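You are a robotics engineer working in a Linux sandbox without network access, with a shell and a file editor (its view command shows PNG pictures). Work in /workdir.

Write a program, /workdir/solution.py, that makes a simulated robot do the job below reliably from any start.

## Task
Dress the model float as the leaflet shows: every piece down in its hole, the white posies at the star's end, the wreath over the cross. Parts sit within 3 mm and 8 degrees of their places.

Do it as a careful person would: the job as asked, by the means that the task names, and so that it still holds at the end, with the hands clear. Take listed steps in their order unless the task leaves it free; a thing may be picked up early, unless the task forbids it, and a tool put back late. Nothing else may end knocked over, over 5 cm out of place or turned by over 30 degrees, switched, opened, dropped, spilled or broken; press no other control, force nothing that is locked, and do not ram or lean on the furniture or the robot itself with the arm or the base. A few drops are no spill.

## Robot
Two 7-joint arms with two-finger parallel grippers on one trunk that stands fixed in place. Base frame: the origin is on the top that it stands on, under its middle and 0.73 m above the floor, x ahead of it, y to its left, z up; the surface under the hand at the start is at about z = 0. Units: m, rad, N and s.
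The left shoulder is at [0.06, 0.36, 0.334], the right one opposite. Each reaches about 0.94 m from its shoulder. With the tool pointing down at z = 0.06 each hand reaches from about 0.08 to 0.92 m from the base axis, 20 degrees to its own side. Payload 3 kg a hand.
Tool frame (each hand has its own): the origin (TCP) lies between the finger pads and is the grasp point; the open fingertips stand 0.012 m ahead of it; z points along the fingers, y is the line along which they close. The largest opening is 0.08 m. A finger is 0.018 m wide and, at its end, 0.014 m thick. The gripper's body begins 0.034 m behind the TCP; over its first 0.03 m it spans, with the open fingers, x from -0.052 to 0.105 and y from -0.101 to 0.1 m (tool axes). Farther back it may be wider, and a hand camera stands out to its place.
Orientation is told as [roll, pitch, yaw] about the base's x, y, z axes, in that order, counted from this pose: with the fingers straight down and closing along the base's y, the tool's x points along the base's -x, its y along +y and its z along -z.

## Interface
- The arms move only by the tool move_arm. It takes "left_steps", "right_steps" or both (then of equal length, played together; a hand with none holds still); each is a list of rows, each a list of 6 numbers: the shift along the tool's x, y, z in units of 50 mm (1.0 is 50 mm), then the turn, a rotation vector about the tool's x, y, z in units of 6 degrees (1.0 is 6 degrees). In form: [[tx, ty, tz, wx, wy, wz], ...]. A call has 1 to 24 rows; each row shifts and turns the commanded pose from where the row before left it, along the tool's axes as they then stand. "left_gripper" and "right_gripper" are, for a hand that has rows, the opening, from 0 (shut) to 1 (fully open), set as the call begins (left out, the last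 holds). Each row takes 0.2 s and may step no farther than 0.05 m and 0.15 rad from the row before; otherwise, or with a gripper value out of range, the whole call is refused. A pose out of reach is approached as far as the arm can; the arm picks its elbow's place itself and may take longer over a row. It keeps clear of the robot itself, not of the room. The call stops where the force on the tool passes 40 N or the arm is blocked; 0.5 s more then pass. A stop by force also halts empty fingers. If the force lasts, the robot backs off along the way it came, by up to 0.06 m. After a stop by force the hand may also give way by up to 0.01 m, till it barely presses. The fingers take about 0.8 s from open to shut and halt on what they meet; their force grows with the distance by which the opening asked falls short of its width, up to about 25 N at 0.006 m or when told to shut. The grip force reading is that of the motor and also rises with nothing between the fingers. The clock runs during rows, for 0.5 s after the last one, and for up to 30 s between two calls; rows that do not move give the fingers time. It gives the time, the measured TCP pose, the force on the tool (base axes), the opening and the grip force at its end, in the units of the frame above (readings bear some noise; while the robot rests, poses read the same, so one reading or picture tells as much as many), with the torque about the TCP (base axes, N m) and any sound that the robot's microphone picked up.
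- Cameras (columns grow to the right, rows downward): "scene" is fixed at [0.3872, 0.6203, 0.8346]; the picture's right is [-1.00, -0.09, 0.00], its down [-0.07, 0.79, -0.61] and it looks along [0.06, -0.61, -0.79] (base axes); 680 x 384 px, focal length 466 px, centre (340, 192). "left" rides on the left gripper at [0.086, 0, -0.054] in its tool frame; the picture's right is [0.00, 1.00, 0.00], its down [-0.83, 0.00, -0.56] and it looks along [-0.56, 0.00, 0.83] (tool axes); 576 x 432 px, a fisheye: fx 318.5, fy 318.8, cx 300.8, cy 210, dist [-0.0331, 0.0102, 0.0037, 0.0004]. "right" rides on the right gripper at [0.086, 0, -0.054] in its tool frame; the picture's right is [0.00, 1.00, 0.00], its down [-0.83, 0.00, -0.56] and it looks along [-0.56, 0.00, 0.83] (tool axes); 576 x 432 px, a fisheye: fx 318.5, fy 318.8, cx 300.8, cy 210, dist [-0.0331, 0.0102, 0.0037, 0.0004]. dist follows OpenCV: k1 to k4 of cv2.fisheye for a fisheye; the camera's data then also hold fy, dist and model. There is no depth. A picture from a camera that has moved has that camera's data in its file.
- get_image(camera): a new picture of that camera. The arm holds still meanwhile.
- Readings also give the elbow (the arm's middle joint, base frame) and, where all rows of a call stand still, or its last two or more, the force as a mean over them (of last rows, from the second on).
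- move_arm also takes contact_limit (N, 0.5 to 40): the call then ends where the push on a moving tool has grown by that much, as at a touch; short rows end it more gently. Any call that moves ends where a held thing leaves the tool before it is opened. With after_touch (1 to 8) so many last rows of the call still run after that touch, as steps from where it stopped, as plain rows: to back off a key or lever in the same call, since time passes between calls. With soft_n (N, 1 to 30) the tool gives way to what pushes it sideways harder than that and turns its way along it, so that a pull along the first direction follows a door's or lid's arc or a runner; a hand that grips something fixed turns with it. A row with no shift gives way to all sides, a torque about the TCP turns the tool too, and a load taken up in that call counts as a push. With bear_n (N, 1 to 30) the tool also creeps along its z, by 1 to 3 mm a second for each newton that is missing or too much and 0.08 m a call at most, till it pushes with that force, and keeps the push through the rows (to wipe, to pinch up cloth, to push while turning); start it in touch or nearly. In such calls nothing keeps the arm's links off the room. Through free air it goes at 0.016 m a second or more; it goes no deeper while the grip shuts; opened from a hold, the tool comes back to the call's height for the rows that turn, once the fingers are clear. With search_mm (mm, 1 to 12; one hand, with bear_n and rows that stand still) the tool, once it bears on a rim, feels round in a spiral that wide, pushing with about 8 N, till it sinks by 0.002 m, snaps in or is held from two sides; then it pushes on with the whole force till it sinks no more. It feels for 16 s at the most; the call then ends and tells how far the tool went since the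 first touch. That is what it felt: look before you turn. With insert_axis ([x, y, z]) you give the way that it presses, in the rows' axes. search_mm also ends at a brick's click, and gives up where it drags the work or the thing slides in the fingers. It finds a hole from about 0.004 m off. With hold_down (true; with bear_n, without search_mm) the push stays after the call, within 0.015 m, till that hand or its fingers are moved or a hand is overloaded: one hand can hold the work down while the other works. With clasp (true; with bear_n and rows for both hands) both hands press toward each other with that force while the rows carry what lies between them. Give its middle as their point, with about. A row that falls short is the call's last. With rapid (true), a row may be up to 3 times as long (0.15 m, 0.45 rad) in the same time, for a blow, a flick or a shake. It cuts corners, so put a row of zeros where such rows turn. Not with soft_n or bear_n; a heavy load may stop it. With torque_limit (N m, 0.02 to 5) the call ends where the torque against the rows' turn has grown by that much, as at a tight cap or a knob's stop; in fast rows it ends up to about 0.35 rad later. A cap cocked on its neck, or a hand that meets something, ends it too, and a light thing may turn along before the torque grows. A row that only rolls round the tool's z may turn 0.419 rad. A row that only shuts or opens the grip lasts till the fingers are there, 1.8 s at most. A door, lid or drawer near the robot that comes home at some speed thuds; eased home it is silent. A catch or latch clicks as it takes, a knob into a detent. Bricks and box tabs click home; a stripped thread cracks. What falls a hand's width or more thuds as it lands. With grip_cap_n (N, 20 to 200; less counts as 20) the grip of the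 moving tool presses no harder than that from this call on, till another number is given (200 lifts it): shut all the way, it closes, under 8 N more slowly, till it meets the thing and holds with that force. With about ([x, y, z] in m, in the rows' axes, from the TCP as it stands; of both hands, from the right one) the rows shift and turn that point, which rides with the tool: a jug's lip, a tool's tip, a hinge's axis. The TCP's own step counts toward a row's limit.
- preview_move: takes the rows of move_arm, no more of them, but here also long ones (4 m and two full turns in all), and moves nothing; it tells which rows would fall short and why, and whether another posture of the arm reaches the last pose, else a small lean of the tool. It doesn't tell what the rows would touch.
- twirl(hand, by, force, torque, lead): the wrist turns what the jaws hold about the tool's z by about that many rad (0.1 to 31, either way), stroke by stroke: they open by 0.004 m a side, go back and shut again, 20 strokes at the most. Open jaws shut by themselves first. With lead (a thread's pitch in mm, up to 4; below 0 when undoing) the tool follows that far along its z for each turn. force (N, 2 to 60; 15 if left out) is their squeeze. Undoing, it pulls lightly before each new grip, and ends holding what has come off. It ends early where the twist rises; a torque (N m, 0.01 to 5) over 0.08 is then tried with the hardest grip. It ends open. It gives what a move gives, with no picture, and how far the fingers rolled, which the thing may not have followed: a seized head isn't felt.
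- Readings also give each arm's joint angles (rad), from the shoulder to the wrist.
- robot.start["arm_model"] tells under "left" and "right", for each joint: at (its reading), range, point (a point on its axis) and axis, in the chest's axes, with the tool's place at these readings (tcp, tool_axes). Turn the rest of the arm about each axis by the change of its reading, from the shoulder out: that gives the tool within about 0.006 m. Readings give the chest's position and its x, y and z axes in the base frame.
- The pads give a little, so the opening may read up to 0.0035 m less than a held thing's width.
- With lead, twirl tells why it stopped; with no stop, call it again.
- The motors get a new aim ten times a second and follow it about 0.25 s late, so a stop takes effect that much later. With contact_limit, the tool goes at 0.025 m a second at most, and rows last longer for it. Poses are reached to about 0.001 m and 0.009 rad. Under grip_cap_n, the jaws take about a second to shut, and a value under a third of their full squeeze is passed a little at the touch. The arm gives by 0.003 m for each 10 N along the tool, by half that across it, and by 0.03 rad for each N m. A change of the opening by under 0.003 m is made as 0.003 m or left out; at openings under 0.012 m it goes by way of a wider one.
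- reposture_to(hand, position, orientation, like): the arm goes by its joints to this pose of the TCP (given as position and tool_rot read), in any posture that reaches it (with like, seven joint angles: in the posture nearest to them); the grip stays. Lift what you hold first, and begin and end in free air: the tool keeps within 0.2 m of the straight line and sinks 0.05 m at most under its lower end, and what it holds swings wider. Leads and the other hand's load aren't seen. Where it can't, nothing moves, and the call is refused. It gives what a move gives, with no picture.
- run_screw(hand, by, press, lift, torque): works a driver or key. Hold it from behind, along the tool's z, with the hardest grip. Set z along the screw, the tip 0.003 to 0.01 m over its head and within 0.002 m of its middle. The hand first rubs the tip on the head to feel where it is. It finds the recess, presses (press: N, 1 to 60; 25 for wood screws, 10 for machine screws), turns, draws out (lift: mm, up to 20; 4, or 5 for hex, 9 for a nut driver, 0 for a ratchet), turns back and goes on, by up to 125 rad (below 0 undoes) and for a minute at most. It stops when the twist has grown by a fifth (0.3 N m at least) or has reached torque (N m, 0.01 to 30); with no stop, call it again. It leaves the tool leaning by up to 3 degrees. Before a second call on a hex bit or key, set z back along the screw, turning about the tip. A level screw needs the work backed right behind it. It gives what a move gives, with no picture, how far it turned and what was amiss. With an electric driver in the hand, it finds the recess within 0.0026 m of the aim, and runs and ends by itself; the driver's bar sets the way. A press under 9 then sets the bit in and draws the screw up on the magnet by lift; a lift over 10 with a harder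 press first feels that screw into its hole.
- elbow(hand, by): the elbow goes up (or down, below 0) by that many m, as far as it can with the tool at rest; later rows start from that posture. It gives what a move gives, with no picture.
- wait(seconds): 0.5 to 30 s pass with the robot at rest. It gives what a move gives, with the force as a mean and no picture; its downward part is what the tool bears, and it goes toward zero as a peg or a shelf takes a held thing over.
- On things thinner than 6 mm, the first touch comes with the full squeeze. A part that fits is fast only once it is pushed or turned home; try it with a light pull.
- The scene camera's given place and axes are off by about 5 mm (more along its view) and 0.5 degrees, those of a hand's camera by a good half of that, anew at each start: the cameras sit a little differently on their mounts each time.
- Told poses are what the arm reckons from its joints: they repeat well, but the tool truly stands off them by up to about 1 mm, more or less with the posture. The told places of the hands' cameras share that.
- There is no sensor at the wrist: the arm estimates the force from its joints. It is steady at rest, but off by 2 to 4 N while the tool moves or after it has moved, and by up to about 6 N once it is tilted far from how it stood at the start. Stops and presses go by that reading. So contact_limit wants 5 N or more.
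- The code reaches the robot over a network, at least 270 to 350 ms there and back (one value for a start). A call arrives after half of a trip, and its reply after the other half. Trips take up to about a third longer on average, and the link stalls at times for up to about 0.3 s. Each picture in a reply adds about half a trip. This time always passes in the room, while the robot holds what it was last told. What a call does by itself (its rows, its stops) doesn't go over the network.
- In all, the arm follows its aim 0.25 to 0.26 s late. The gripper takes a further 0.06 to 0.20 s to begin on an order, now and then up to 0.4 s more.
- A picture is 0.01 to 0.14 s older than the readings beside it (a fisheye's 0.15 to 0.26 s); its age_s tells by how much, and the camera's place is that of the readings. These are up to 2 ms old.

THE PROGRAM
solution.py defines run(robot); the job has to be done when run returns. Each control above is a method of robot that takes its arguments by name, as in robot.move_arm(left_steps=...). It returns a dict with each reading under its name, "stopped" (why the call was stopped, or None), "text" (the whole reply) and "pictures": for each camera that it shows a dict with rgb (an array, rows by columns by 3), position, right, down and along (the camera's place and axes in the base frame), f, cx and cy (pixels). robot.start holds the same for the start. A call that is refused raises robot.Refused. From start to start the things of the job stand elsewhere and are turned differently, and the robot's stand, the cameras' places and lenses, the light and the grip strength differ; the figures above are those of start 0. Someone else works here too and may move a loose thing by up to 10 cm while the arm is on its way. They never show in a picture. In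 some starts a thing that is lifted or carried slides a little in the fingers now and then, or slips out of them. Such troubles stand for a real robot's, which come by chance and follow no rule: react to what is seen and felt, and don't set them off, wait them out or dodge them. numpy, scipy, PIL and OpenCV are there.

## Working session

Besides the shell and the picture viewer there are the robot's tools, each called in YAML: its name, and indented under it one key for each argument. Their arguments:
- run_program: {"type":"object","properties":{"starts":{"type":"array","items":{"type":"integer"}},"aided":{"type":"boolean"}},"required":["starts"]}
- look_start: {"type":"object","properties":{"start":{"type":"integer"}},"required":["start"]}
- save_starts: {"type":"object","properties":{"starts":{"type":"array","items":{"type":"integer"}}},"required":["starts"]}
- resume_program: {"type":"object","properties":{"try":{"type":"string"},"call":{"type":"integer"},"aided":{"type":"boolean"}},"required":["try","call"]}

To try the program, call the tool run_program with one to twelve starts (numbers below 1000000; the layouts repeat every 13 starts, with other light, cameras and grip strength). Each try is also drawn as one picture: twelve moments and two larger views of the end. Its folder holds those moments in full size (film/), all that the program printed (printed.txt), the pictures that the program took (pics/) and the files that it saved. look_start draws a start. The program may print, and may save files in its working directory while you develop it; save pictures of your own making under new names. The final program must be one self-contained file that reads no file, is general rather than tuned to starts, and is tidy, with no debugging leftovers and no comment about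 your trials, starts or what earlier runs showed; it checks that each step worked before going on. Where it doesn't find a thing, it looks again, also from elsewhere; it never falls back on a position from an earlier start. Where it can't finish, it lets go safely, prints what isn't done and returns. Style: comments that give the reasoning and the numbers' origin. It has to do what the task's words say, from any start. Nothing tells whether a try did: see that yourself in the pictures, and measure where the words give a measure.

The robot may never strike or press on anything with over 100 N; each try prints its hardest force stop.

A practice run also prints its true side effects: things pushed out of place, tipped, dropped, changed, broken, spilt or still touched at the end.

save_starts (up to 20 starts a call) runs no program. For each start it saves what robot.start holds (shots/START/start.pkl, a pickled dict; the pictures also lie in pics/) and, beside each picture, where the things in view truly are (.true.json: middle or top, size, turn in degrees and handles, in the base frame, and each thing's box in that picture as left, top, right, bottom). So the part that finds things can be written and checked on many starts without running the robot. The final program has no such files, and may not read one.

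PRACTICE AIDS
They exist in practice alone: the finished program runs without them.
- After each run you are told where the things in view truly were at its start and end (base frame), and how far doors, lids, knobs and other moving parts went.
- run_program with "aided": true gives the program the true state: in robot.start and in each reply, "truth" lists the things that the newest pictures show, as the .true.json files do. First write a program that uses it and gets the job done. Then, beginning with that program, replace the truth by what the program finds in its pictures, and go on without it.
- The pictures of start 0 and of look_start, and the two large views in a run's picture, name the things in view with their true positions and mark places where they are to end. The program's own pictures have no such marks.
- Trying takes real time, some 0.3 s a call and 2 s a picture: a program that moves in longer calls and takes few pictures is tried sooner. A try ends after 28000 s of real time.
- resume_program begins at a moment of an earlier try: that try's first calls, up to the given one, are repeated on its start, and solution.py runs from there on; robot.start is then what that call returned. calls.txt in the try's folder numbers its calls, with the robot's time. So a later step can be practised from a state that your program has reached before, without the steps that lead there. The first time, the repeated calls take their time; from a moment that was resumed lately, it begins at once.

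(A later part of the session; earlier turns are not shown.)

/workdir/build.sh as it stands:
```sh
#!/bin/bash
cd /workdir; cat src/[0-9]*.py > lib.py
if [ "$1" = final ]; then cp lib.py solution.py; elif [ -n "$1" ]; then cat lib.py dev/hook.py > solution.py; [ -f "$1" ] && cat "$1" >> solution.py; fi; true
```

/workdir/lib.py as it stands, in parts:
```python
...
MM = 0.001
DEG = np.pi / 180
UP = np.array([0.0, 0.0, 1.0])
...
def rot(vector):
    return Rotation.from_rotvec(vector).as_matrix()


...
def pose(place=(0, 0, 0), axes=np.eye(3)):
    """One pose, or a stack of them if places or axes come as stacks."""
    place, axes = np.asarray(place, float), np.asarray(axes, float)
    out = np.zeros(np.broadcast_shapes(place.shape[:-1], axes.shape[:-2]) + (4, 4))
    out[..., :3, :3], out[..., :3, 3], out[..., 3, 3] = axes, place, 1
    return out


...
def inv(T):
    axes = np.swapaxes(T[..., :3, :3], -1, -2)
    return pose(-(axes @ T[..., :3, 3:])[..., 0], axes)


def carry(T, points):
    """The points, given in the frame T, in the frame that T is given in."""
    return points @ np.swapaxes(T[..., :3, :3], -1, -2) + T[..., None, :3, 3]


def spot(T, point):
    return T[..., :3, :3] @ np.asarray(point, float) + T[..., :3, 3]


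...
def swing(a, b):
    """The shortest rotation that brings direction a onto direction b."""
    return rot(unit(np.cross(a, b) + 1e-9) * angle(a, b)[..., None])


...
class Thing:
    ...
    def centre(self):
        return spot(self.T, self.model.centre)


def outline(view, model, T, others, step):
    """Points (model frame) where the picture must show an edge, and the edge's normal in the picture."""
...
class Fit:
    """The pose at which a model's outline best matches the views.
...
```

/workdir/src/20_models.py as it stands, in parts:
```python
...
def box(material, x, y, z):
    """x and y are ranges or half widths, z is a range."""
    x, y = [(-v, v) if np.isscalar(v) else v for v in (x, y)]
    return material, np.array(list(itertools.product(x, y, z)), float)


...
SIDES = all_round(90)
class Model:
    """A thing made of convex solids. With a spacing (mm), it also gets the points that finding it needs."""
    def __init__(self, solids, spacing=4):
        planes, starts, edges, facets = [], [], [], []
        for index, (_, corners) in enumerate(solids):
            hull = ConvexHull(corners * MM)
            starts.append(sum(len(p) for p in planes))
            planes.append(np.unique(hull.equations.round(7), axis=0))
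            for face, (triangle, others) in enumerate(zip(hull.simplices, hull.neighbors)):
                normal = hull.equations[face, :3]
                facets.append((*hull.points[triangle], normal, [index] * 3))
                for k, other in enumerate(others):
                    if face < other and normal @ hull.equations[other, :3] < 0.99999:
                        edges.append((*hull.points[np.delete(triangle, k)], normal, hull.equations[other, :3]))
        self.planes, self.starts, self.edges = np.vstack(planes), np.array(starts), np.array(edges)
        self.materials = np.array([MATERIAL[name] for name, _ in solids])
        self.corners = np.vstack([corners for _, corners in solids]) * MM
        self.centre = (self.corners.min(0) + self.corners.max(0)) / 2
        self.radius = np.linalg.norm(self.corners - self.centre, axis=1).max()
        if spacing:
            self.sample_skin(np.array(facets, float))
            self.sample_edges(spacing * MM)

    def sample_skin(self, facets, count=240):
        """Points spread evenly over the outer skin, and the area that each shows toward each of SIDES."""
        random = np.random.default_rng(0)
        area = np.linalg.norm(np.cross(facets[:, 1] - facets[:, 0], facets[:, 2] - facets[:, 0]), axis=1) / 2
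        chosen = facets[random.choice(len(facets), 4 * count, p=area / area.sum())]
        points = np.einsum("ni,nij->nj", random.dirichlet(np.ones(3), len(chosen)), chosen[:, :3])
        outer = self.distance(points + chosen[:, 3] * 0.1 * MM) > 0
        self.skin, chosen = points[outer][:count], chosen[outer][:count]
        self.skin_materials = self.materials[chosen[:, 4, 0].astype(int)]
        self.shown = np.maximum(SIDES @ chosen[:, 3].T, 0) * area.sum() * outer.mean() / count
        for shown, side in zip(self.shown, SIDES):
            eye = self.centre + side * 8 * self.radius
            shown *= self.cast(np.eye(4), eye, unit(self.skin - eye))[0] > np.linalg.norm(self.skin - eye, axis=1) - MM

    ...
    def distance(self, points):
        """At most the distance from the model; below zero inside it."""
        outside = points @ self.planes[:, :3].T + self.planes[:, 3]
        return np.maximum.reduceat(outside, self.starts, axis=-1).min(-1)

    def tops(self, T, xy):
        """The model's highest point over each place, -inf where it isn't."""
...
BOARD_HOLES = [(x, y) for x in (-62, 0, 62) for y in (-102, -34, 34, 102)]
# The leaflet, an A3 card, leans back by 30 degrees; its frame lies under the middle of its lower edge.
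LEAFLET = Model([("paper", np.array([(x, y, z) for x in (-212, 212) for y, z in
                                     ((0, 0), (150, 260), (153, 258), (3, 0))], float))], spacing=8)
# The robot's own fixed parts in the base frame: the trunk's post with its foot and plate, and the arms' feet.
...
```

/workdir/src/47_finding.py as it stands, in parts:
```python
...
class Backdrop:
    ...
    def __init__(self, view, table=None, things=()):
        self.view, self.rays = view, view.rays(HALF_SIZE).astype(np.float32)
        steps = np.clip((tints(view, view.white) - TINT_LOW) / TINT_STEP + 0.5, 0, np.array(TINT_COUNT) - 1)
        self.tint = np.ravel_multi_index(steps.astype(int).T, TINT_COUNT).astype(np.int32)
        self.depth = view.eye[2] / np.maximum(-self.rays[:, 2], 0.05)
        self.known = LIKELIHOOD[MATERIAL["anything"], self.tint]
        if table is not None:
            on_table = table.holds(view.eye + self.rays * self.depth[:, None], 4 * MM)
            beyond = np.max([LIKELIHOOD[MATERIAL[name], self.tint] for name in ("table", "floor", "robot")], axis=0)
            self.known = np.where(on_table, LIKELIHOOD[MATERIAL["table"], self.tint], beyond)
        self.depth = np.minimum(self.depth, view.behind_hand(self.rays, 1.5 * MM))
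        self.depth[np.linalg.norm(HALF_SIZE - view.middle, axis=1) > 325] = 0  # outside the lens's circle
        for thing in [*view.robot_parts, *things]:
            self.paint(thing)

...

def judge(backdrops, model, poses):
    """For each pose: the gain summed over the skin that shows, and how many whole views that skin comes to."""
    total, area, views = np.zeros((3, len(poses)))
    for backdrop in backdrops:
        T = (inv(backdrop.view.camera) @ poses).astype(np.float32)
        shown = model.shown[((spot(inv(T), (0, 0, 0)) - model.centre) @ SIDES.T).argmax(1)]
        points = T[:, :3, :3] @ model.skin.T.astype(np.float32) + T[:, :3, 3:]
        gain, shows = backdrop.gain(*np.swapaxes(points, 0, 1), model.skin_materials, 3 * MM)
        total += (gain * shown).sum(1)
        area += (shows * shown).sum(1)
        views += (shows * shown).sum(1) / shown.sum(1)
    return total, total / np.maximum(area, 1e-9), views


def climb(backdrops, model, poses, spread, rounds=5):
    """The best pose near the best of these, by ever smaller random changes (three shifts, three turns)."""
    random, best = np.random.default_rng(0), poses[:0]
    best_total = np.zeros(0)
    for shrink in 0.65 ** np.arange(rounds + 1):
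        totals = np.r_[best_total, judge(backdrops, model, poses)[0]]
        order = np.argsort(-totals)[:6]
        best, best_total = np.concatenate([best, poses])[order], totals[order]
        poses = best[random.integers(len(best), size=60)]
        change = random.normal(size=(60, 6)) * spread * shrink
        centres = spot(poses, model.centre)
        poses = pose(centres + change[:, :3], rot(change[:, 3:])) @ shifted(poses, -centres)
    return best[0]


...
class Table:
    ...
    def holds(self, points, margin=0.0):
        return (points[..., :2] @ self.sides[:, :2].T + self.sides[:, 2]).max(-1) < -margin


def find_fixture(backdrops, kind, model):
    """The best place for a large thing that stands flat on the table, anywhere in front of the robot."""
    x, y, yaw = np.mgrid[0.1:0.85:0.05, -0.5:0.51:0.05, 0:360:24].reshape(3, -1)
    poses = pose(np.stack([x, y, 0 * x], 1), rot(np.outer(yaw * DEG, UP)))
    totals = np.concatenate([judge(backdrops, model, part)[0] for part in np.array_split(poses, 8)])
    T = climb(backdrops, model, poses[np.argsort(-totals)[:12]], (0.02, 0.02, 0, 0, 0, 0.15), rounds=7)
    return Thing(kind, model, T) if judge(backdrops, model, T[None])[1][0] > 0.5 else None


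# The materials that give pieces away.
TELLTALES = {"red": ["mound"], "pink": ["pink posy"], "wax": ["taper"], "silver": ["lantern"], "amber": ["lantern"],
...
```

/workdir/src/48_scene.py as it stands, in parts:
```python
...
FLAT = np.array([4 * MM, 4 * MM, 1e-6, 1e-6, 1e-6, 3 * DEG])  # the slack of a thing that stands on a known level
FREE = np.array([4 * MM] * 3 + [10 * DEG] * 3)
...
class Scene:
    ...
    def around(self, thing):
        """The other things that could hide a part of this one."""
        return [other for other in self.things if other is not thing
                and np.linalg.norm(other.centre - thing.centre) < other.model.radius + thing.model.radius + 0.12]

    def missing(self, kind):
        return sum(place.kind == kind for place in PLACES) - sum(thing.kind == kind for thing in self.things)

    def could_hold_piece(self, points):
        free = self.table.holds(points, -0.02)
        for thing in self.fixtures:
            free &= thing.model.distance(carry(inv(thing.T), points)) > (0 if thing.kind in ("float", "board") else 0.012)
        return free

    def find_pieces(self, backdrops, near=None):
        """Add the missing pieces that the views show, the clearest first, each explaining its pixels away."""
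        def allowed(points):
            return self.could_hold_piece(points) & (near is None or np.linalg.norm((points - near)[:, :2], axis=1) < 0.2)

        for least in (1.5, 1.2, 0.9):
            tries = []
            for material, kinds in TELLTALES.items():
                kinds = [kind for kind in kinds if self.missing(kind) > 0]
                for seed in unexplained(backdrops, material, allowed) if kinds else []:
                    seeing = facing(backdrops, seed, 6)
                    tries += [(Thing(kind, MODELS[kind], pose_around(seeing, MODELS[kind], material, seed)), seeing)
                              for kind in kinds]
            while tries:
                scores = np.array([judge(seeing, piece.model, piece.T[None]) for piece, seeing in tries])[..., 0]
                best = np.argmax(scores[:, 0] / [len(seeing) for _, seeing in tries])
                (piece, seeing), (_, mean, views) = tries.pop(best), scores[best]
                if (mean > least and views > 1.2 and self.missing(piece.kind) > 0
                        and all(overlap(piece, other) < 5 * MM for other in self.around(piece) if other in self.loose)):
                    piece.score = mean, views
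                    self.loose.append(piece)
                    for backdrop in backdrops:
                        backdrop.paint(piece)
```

View /workdir/pics/a.png

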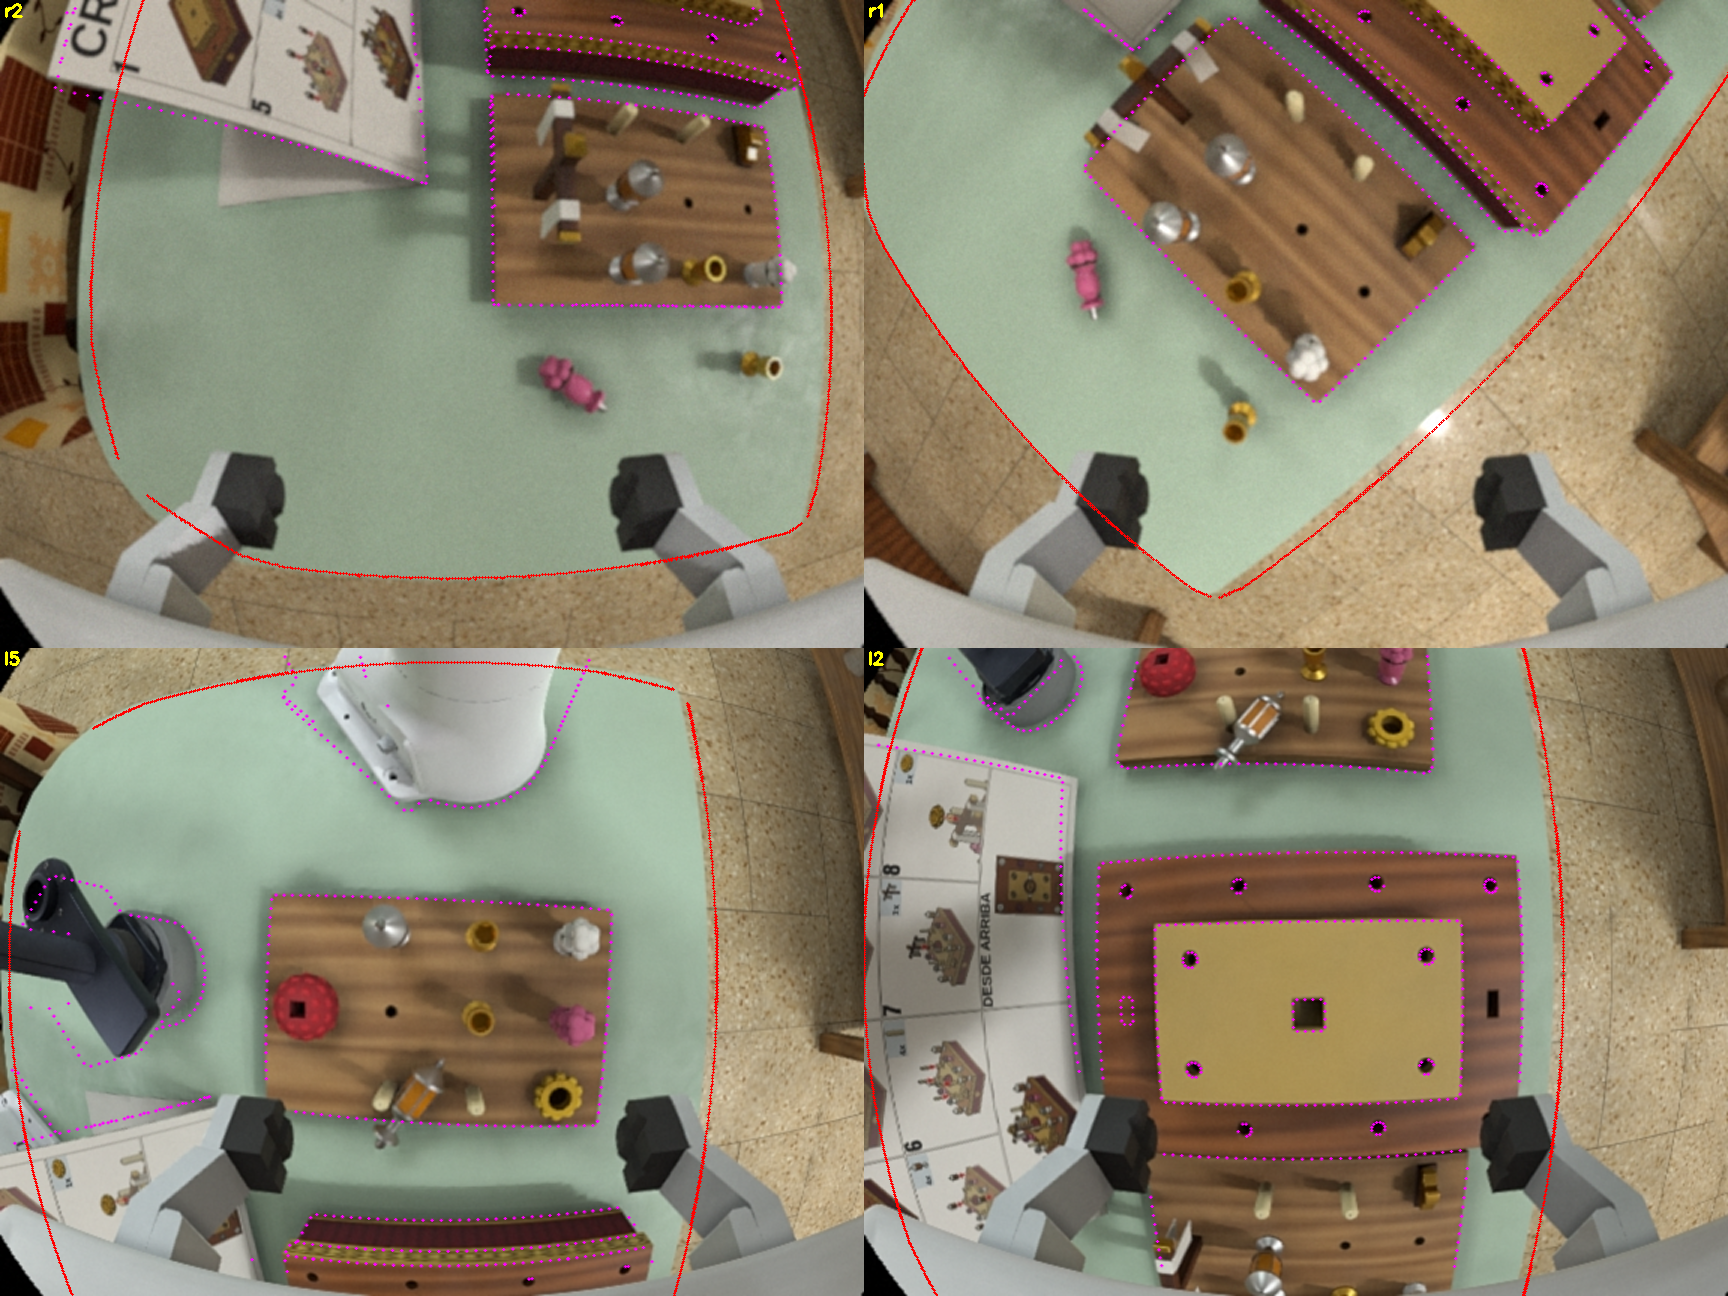

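```bash
cd /workdir && python3 - <<'E'
import re
s=open('src/20_models.py').read()
s=s.replace('''            self.sample_skin(np.array(facets, float))
''','''            self.sample_skin(np.array(facets, float), 240 if self.radius < 0.1 else 2000)
''').replace("def sample_skin(self, facets, count=240):","def sample_skin(self, facets, count):")
s=s.replace('''# The leaflet, an A3 card, leans back by 30 degrees; its frame lies under the middle of its lower edge.
LEAFLET = Model([("paper", np.array([(x, y, z) for x in (-212, 212) for y, z in
                                     ((0, 0), (150, 260), (153, 258), (3, 0))], float))], spacing=8)''','''# The leaflet, an A3 card, leans back by 30 degrees over its folded foot; its frame lies in the middle of the fold.
LEAFLET = Model([("paper", np.array([(x, y, z) for x in (-212, 212) for y, z in ((0, 0), (150, 260), (153, 258), (3, 0))], float)),
                 box("paper", 212, (0, 150), (0, 1))], spacing=8)''')
open('src/20_models.py','w').write(s)
s=open('src/47_finding.py').read()
s=s.replace("self.depth[:, None], 4 * MM)","self.depth[:, None], 0.015)")
s=s.replace('''def judge(backdrops, model, poses):''','''def judge(backdrops, model, poses, every=1):''')
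s=s.replace('''@ SIDES.T).argmax(1)]
        points = T[:, :3, :3] @ model.skin.T.astype(np.float32) + T[:, :3, 3:]
        gain, shows = backdrop.gain(*np.swapaxes(points, 0, 1), model.skin_materials, 3 * MM)''','''@ SIDES.T).argmax(1), ::every]
        points = T[:, :3, :3] @ model.skin[::every].T.astype(np.float32) + T[:, :3, 3:]
        gain, shows = backdrop.gain(*np.swapaxes(points, 0, 1), model.skin_materials[::every], 3 * MM)''')
s=s.replace("judge(backdrops, model, part)[0] for","judge(backdrops, model, part, every=10)[0] for")
open('src/47_finding.py','w').write(s)
s=open('src/48_scene.py').read()
s=s.replace('''        free = self.table.holds(points, -0.02)
        for thing in self.fixtures:
            free &= thing.model.distance(carry(inv(thing.T), points)) > (0 if thing.kind in ("float", "board") else 0.012)
''','''        free = self.table.holds(points, 5 * MM) & (points[:, 2] > 0)
        for thing in self.fixtures:
            free &= thing.model.distance(carry(inv(thing.T), points)) > (0 if thing.kind in ("float", "board") else 0.012)
''')
s=s.replace('''if (mean > least and views > 1.2 and self.missing(piece.kind) > 0
''','''if (mean > least and views > 1.2 and self.missing(piece.kind) > 0 and allowed(piece.centre[None])[0]
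''')
open('src/48_scene.py','w').write(s)
E
./build.sh; export OMP_NUM_THREADS=1 OPENBLAS_NUM_THREADS=1; time python3 -c "import lib"; (python3 -m dev.f2 0 1 2 3 4 5 6 >/dev/null & python3 -m dev.f2 7 8 22 10 11 12 > /dev/null; wait); python3 -m dev.f4 0 r2 r3 l5 l2; python3 -m dev.f3 v 0 6
```

```text
t 9.5   mound        [139.  97.  26.] tilt 6 [2.4 6. ] (no truth)
  wreath       [333. 188.  27.] tilt 12 [2.6 6. ] ** wreath [-1.   1.4  0.3] tilt0
  pink posy    [ 663. -343.   14.] tilt 78 [2.2 6. ] ** pink posy [1.7 4.4 1. ] tilt85
  white posy   [ 718. -154.   46.] tilt 8 [2.7 5.6] ** white posy [0.8 2.  1.6] tilt0
  lantern      [251. 102.  31.] tilt 95 [2. 6.] (no truth)
  white posy   [250. 280.  40.] tilt 12 [2.5 5.8] ** white posy [ 0.4  1.1 -3.9] tilt0
  lantern      [ 578. -207.   54.] tilt 2 [2.1 5.6]  lantern [0.9 1.4 0.5] tilt0
  pink posy    [292. 234.  45.] tilt 3 [2.7 5.3]  pink posy [0.1 0.8 1.2] tilt0
  candlestick  [242. 188.  29.] tilt 7 [2.4 5.8] ** candlestick [ 0.2  0.  -4.6] tilt0
  taper        [233.  97.  39.] tilt 5 [2.6 5. ] (no truth)
  taper        [282. 142.  39.] tilt 1 [2.6 5.5]  taper [-0.6  0.3  2.2] tilt0
  taper        [ 535. -163.   36.] tilt 4 [2.6 5.4]  taper [ 1.8  0.7 -0.6] tilt0
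  taper        [ 582. -114.   46.] tilt 4 [2.2 6. ] ** taper [0.7 2.4 9. ] tilt0
  cross        [ 527. -253.   75.] tilt 4 [2.1 5.1]  cross [-2.4  2.8 -0.7] tilt0
  lantern      [147. 189.  48.] tilt 6 [2.2 5.8] (no truth)
  lantern      [ 622. -251.   51.] tilt 5 [2.5 4.9] ** lantern [ 1.1  1.3 -3.4] tilt0
  candlestick  [199. 235.  33.] tilt 3 [2.5 6. ] (no truth)
  candlestick  [ 671. -201.   35.] tilt 3 [2.5 5. ] ** candlestick [2.3 3.4 0.8] tilt0
  knocker      [631. -67.  26.] tilt 3 [1.8 5.2] ** knocker [ 1.6  0.9 -3.3] tilt0
  candlestick  [ 778. -211.   26.] tilt 3 [2.5 5.1]  candlestick [0.8 0.5 0.5] tilt0
0 missing {} unmatched truth [] lowest [1.75 1.98 2.08]
t 9.1   mound        [169. 105.  26.] tilt 64 [2.6 5.9] (no truth)
  wreath       [352. 212.  29.] tilt 7 [2.5 6. ]  wreath [-0.5  0.4  2.4] tilt0
  lantern      [252.  21.  44.] tilt 32 [2.4 5.7] (no truth)
  white posy   [297.  74.  26.] tilt 51 [2.7 4.6] ** white posy [-3.3  1.9 -1.4] tilt47
  pink posy    [ 703. -238.   14.] tilt 110 [2.4 5. ] ** pink posy [-0.8  1.8  0.9] tilt85
  pink posy    [362. 315.  13.] tilt 95 [2.3 5.4] ** pink posy [-2.4 -0.8  0.4] tilt85
  lantern      [214. 154.  53.] tilt 2 [2.5 5.6] (no truth)
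  knocker      [574. -26.   7.] tilt 61 [2.1 5.3] ** knocker [-1.1 -1.2 -1.9] tilt97
  candlestick  [ 625. -159.   31.] tilt 1 [2.5 5.6]  candlestick [-0.5  1.4 -2.9] tilt0
  candlestick  [260. 203.  32.] tilt 5 [2.5 5.6]  candlestick [-0.8 -1.5 -2.3] tilt0
  taper        [ 579. -114.   49.] tilt 5 [2.4 6. ] ** taper [-1.6  2.3 12.1] tilt0
  taper        [262. 111.  44.] tilt 6 [2.5 5.9] (no truth)
  taper        [ 534. -164.   38.] tilt 7 [2.6 5.5]  taper [ 0.6 -0.2  1.1] tilt0
  taper        [306. 163.  42.] tilt 2 [2.4 5.6] ** taper [-1.4  0.7  5. ] tilt0
  cross        [ 529. -253.   75.] tilt 3 [2.2 5.2]  cross [ 0.2  2.7 -1.3] tilt0
  lantern      [ 576. -205.   57.] tilt 2 [2.2 5.8] ** lantern [-0.6  3.2  2.7] tilt0
  white posy   [102. -89.  52.] tilt 48 [2.  5.3] (no truth)
  candlestick  [ 647. -328.   26.] tilt 6 [2.3 6. ]  candlestick [-0.1  1.1  0.5] tilt0
  candlestick  [214. 247.  33.] tilt 2 [2.5 6. ] (no truth)
  lantern      [ 715. -155.   46.] tilt 3 [2.2 3.9] ** white posy [-2.3  1.2  1.6] tilt0
6 missing {} unmatched truth [('little lantern', [0.621, -0.252, 0.054])] lowest [2.01 2.1  2.18]
real	0m2.129s
user	0m1.707s
sys	0m0.128s
```

View /workdir/pics/a.png

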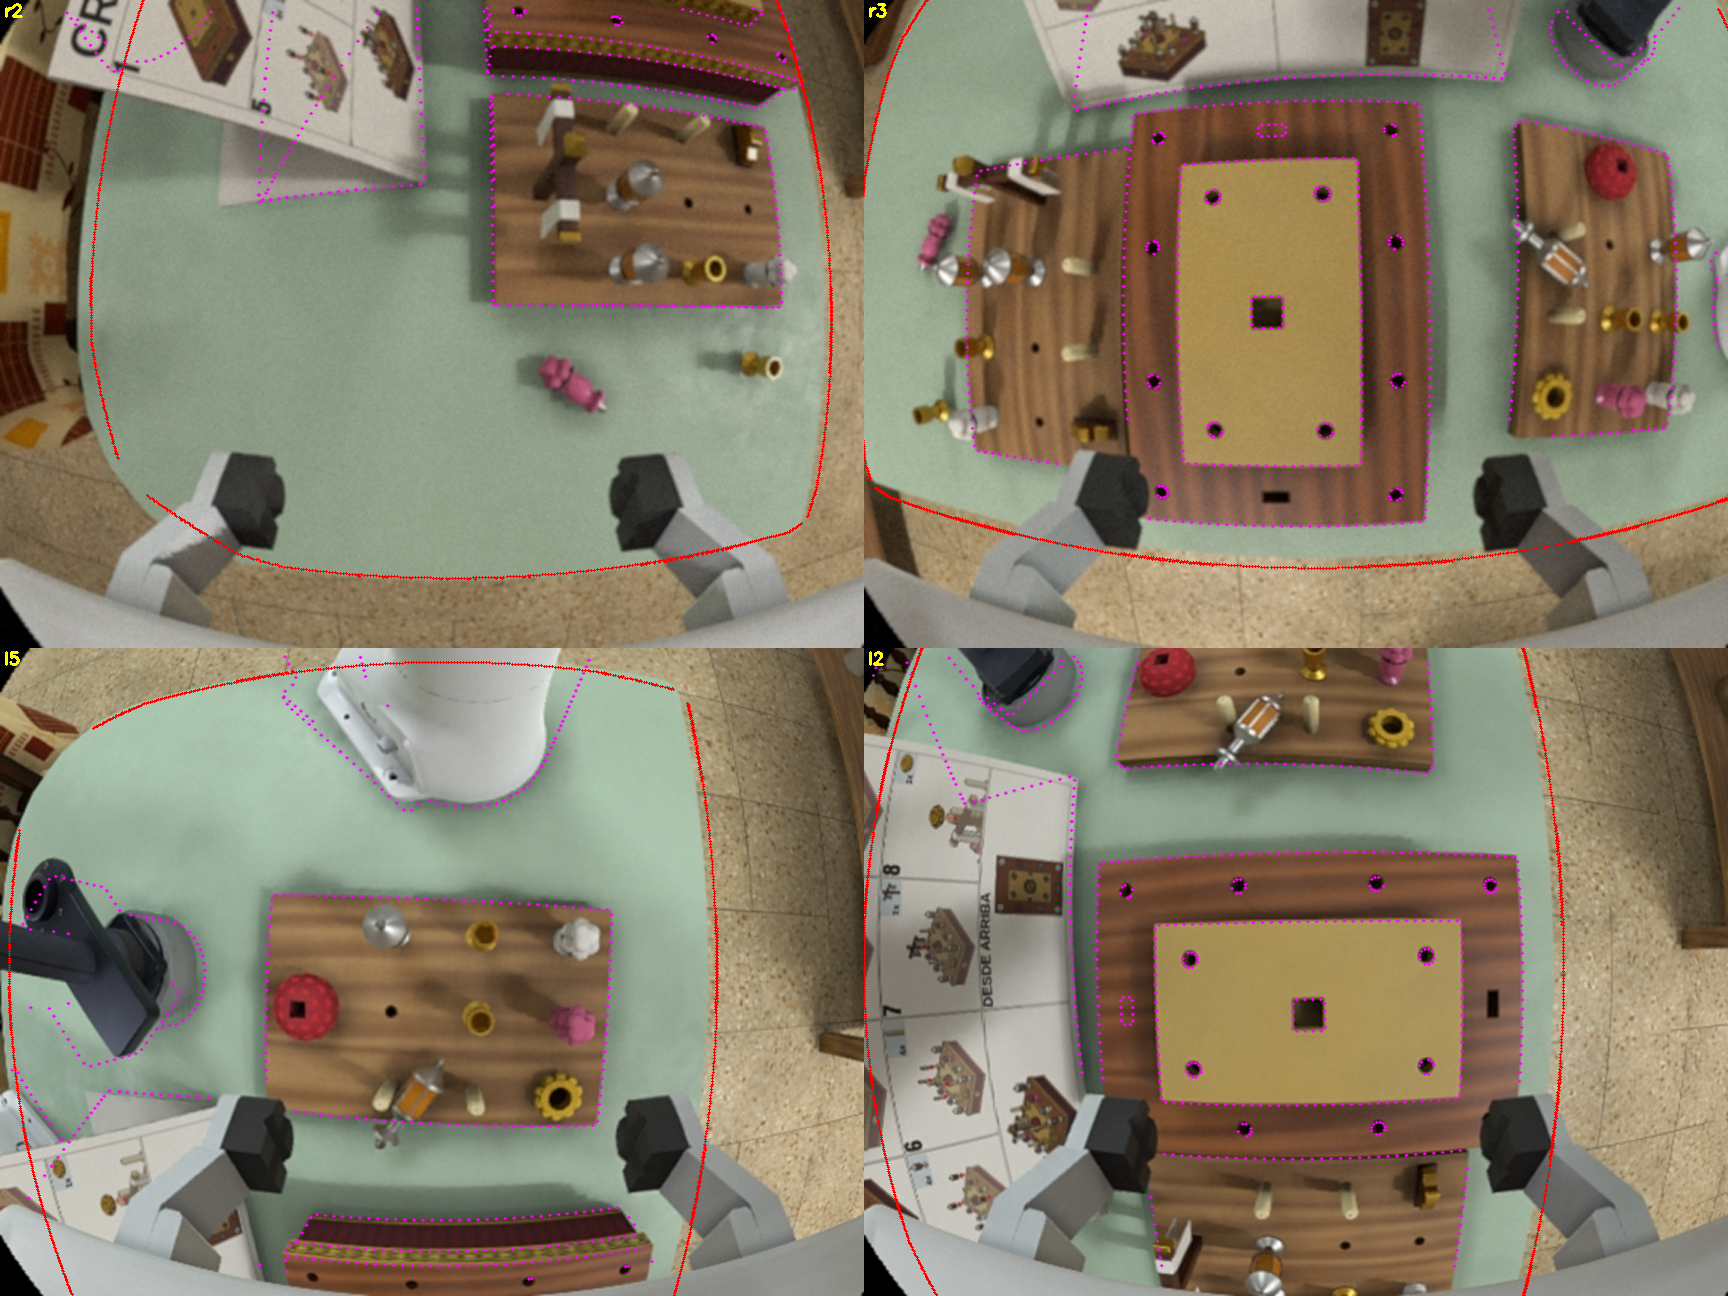

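```bash
cd /workdir && python3 - <<'E'
s=open('src/20_models.py').read()
s=s.replace('box("paper", 212, (0, 150), (0, 1))','box("paper", 212, (0, 190), (0, 1))')
open('src/20_models.py','w').write(s)
s=open('src/47_finding.py').read()
i=s.index('    x, y, yaw = np.mgrid[0.1'); j=s.index('# The materials that give')
s=s[:i]+'''    found = []
    for quarter in (0, 90, 180, 270):
        x, y, yaw = np.mgrid[0.1:0.85:0.05, -0.5:0.51:0.05, quarter:quarter + 90:22.5].reshape(3, -1)
        poses = pose(np.stack([x, y, 0 * x], 1), rot(np.outer(yaw * DEG, UP)))
        best = np.argsort(-judge(backdrops, model, poses, every=10)[0])[:12]
        found.append(climb(backdrops, model, poses[best], (0.02, 0.02, 0, 0, 0, 0.15), rounds=3, every=4))
    T = climb(backdrops, model, np.array(found), (6 * MM, 6 * MM, 0, 0, 0, 0.04), rounds=4)
    return Thing(kind, model, T) if judge(backdrops, model, T[None])[1][0] > 1 else None


'''+s[j:]
s=s.replace("def climb(backdrops, model, poses, spread, rounds=5):","def climb(backdrops, model, poses, spread, rounds=5, every=1):").replace("np.r_[best_total, judge(backdrops, model, poses)[0]]","np.r_[best_total, judge(backdrops, model, poses, every)[0]]")
open('src/47_finding.py','w').write(s)
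s=open('src/48_scene.py').read()
s=s.replace('''    def find_pieces(''','''    def level(self, xy):
        """The height of the face under a place."""
        return max([0.0] + [thing.model.tops(thing.T, xy[None, :2])[0] for thing in (self.float, *self.boards)])

    def measure(self, piece, views):
        """Fit a piece's outline. One that is nearly upright is tried in a hole and on its pin, which fix its height."""
        model, others = piece.model, self.around(piece)
        free = Fit(model, piece.T, views, FREE, others=others)
        fits = [(free.support, free)]
        if free.T[2, 2] > np.cos(25 * DEG):
            upright = swing(free.T[:3, 2], UP) @ free.T[:3, :3]
            for height in {0, -model.corners[:, 2].min()}:
                place = spot(free.T, model.centre) * (1, 1, 0) + UP * (self.level(piece.centre) + height)
                if abs(place[2] - free.T[2, 3]) < 0.02 and place[2] + model.corners[:, 2].min() > -MM:
                    fit = Fit(model, pose(place, upright), views, FLAT, others=others)
                    fits.append((fit.support + 0.04, fit))
        fit = max(fits, key=lambda pair: pair[0])[1]
        piece.T, piece.support = fit.T, fit.support
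        return fit

    def find_pieces(''')
s=s.replace('''                    piece.score = mean, views
''','''                    self.measure(piece, [b.view for b in seeing])
                    piece.score = mean, views, piece.support*10, judge(seeing, piece.model, piece.T[None])[1][0]
''')
open('src/48_scene.py','w').write(s)
E
./build.sh; export OMP_NUM_THREADS=1 OPENBLAS_NUM_THREADS=1; (python3 -m dev.f2 0 1 2 3 4 5 6 >/dev/null & python3 -m dev.f2 7 8 22 10 11 12 > /dev/null; wait); python3 -m dev.f4 0 r2 r3 l5 l2; python3 -m dev.f3 q 0 1 2 3 4 5 6 > /tmp/o1 &  python3 -m dev.f3 q 7 8 22 10 11 12 > /tmp/o2; wait; cat /tmp/o1 /tmp/o2
```

```text
t 14.1   lantern      [252. 104.  34.] tilt 91 [2.  6.  6.1 1.9] (no truth)
0 missing {} unmatched truth [] lowest [1.75 1.98 2.08]
t 13.4   mound        [172. 106.  31.] tilt 49 [2.6 5.8 5.7 2.4] (no truth)
  pink posy    [ 651. -320.    5.] tilt 55 [2.  5.3 4.  1.8] ** pink posy [ 1.9 11.3 -8.4] tilt85
  knocker      [254.  35.   9.] tilt 36 [2.2 4.7 4.4 2.2] (no truth)
  candlestick  [629. -69.  31.] tilt 15 [1.9 4.7 4.  1.1] ** knocker [-0.4 -1.2  1.9] tilt0
1 missing {} unmatched truth [] lowest [1.71 1.87 1.97]
t 14.0   lantern      [112. 217.  14.] tilt 91 [2.1 5.9 5.  1.9] (no truth)
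  candlestick  [150. 276.  10.] tilt 93 [2.7 6.  5.6 2.6] (no truth)
  knocker      [692.  -5.   7.] tilt 87 [1.6 3.  3.7 1.3] ** knocker [ 1.7 -1.5 -2.3] tilt97
2 missing {} unmatched truth [] lowest [1.57 2.06 2.2 ]
t 13.5   lantern      [211. 325.  14.] tilt 88 [2.1 5.9 6.1 1.9] (no truth)
  white posy   [ 421. -362.   25.] tilt 100 [1.8 4.9 2.2 1.6] (no truth)
3 missing {} unmatched truth [('white posy', [0.64, -0.332, 0.013])] lowest [1.81 1.84 2.07]
t 12.6   white posy   [263. 395.   8.] tilt 64 [2.  6.  4.9 1.9] ** white posy [ 2.6  8.4 -5.1] tilt85
  lantern      [ 454. -160.   45.] tilt 30 [2.1 5.1 7.  2.4] ** lantern [-1.9  1.1  4.2] tilt30
  white posy   [ 393. -366.   21.] tilt 96 [1.7 4.2 2.5 1.6] (no truth)
4 missing {} unmatched truth [('white posy', [0.663, -0.297, 0.013])] lowest [1.71 1.99 1.99]
t 12.5   lantern      [107. 228.  13.] tilt 86 [1.8 5.9 5.9 1.7] (no truth)
  knocker      [548. -68.   9.] tilt 79 [1.8 3.8 4.4 1.6] ** knocker [ 0.1 -2.6 -0.5] tilt97
5 missing {} unmatched truth [] lowest [1.74 1.77 1.8 ]
t 14.0   lantern      [252.  19.  44.] tilt 32 [2.4 5.7 6.4 2.7] (no truth)
  knocker      [572. -25.  13.] tilt 62 [2.1 5.3 4.5 2.1] ** knocker [-3.4  0.1  4.1] tilt97
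6 missing {} unmatched truth [] lowest [2.1  2.21 2.24]
t 12.8   mound        [167. 105.  32.] tilt 8 [2.5 6.  6.2 2.4] (no truth)
7 missing {} unmatched truth [] lowest [1.85 1.86 2.23]
t 12.6   mound        [ 59. 167.  20.] tilt 50 [2.  5.9 6.  2. ] (no truth)
  cross        [ 35. -69.  25.] tilt 26 [1.8 2.3 2.9 1.7] (no truth)
  lantern      [ 576. -208.   57.] tilt 0 [2.3 5.7 6.  2.4] ** lantern [-1.  -0.2  3.1] tilt0
  white posy   [ 83. -33.  28.] tilt 110 [1.8 5.9 2.2 1.5] (no truth)
  knocker      [553. -54.  16.] tilt 49 [1.7 3.5 4.2 1.7] ** knocker [-3.1 -1.2  6.6] tilt97
8 missing {} unmatched truth [('white posy', [0.75, -0.22, 0.013]), ('wooden cross', [0.529, -0.256, 0.076])] lowest [1.74 1.78 1.81]
t 13.3   mound        [172. 101.  33.] tilt 25 [2.5 6.  5.8 2.4] (no truth)
  lantern      [119. 205.  11.] tilt 93 [2.2 5.6 6.  2.2] (no truth)
  candlestick  [123. 269.   9.] tilt 76 [2.4 6.  4.8 2.2] (no truth)
  candlestick  [ 731. -255.   11.] tilt 92 [2.6 5.  6.9 2.7] ** candlestick [ 0.7 -3.3  0.3] tilt93
  candlestick  [ 654. -308.   26.] tilt 0 [1.9 4.4 7.2 2. ] ** candlestick [-0.1 -3.   0. ] tilt0
22 missing {} unmatched truth [] lowest [1.68 1.75 1.92]
t 14.2   lantern      [127. 221.  13.] tilt 91 [2.2 6.  6.4 2.2] (no truth)
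  lantern      [ 461. -163.   51.] tilt 24 [2.5 5.6 6.3 2.5] ** lantern [-0.9  1.1  4.1] tilt24
  knocker      [746. -58.  21.] tilt 93 [1.4 3.5 4.4 1.4] ** knocker [-7.7  1.5 11.7] tilt97
10 missing {} unmatched truth [] lowest [1.44 2.13 2.2 ]
t 12.3   mound        [158.  80.  32.] tilt 31 [2.4 5.8 5.6 2.3] (no truth)
  candlestick  [145. 264.  12.] tilt 98 [2.8 6.  6.6 2.8] (no truth)
  knocker      [707. -35.   8.] tilt 53 [2.  3.7 4.6 2. ] ** knocker [-1.5  1.4 -0.8] tilt97
11 missing {} unmatched truth [] lowest [1.69 1.98 2.  ]
t 11.9   mound        [170. 106.  33.] tilt 25 [2.4 6.  5.7 2.3] (no truth)
  lantern      [121. 204.  12.] tilt 87 [2.4 5.5 6.3 2.4] (no truth)
  white posy   [ 67. -84.  34.] tilt 106 [2.  5.6 2.  2. ] (no truth)
  candlestick  [171. 293.  11.] tilt 90 [2.7 6.  6.7 2.7] (no truth)
12 missing {} unmatched truth [('white posy', [0.66, -0.297, 0.013])] lowest [1.94 2.01 2.01]
```

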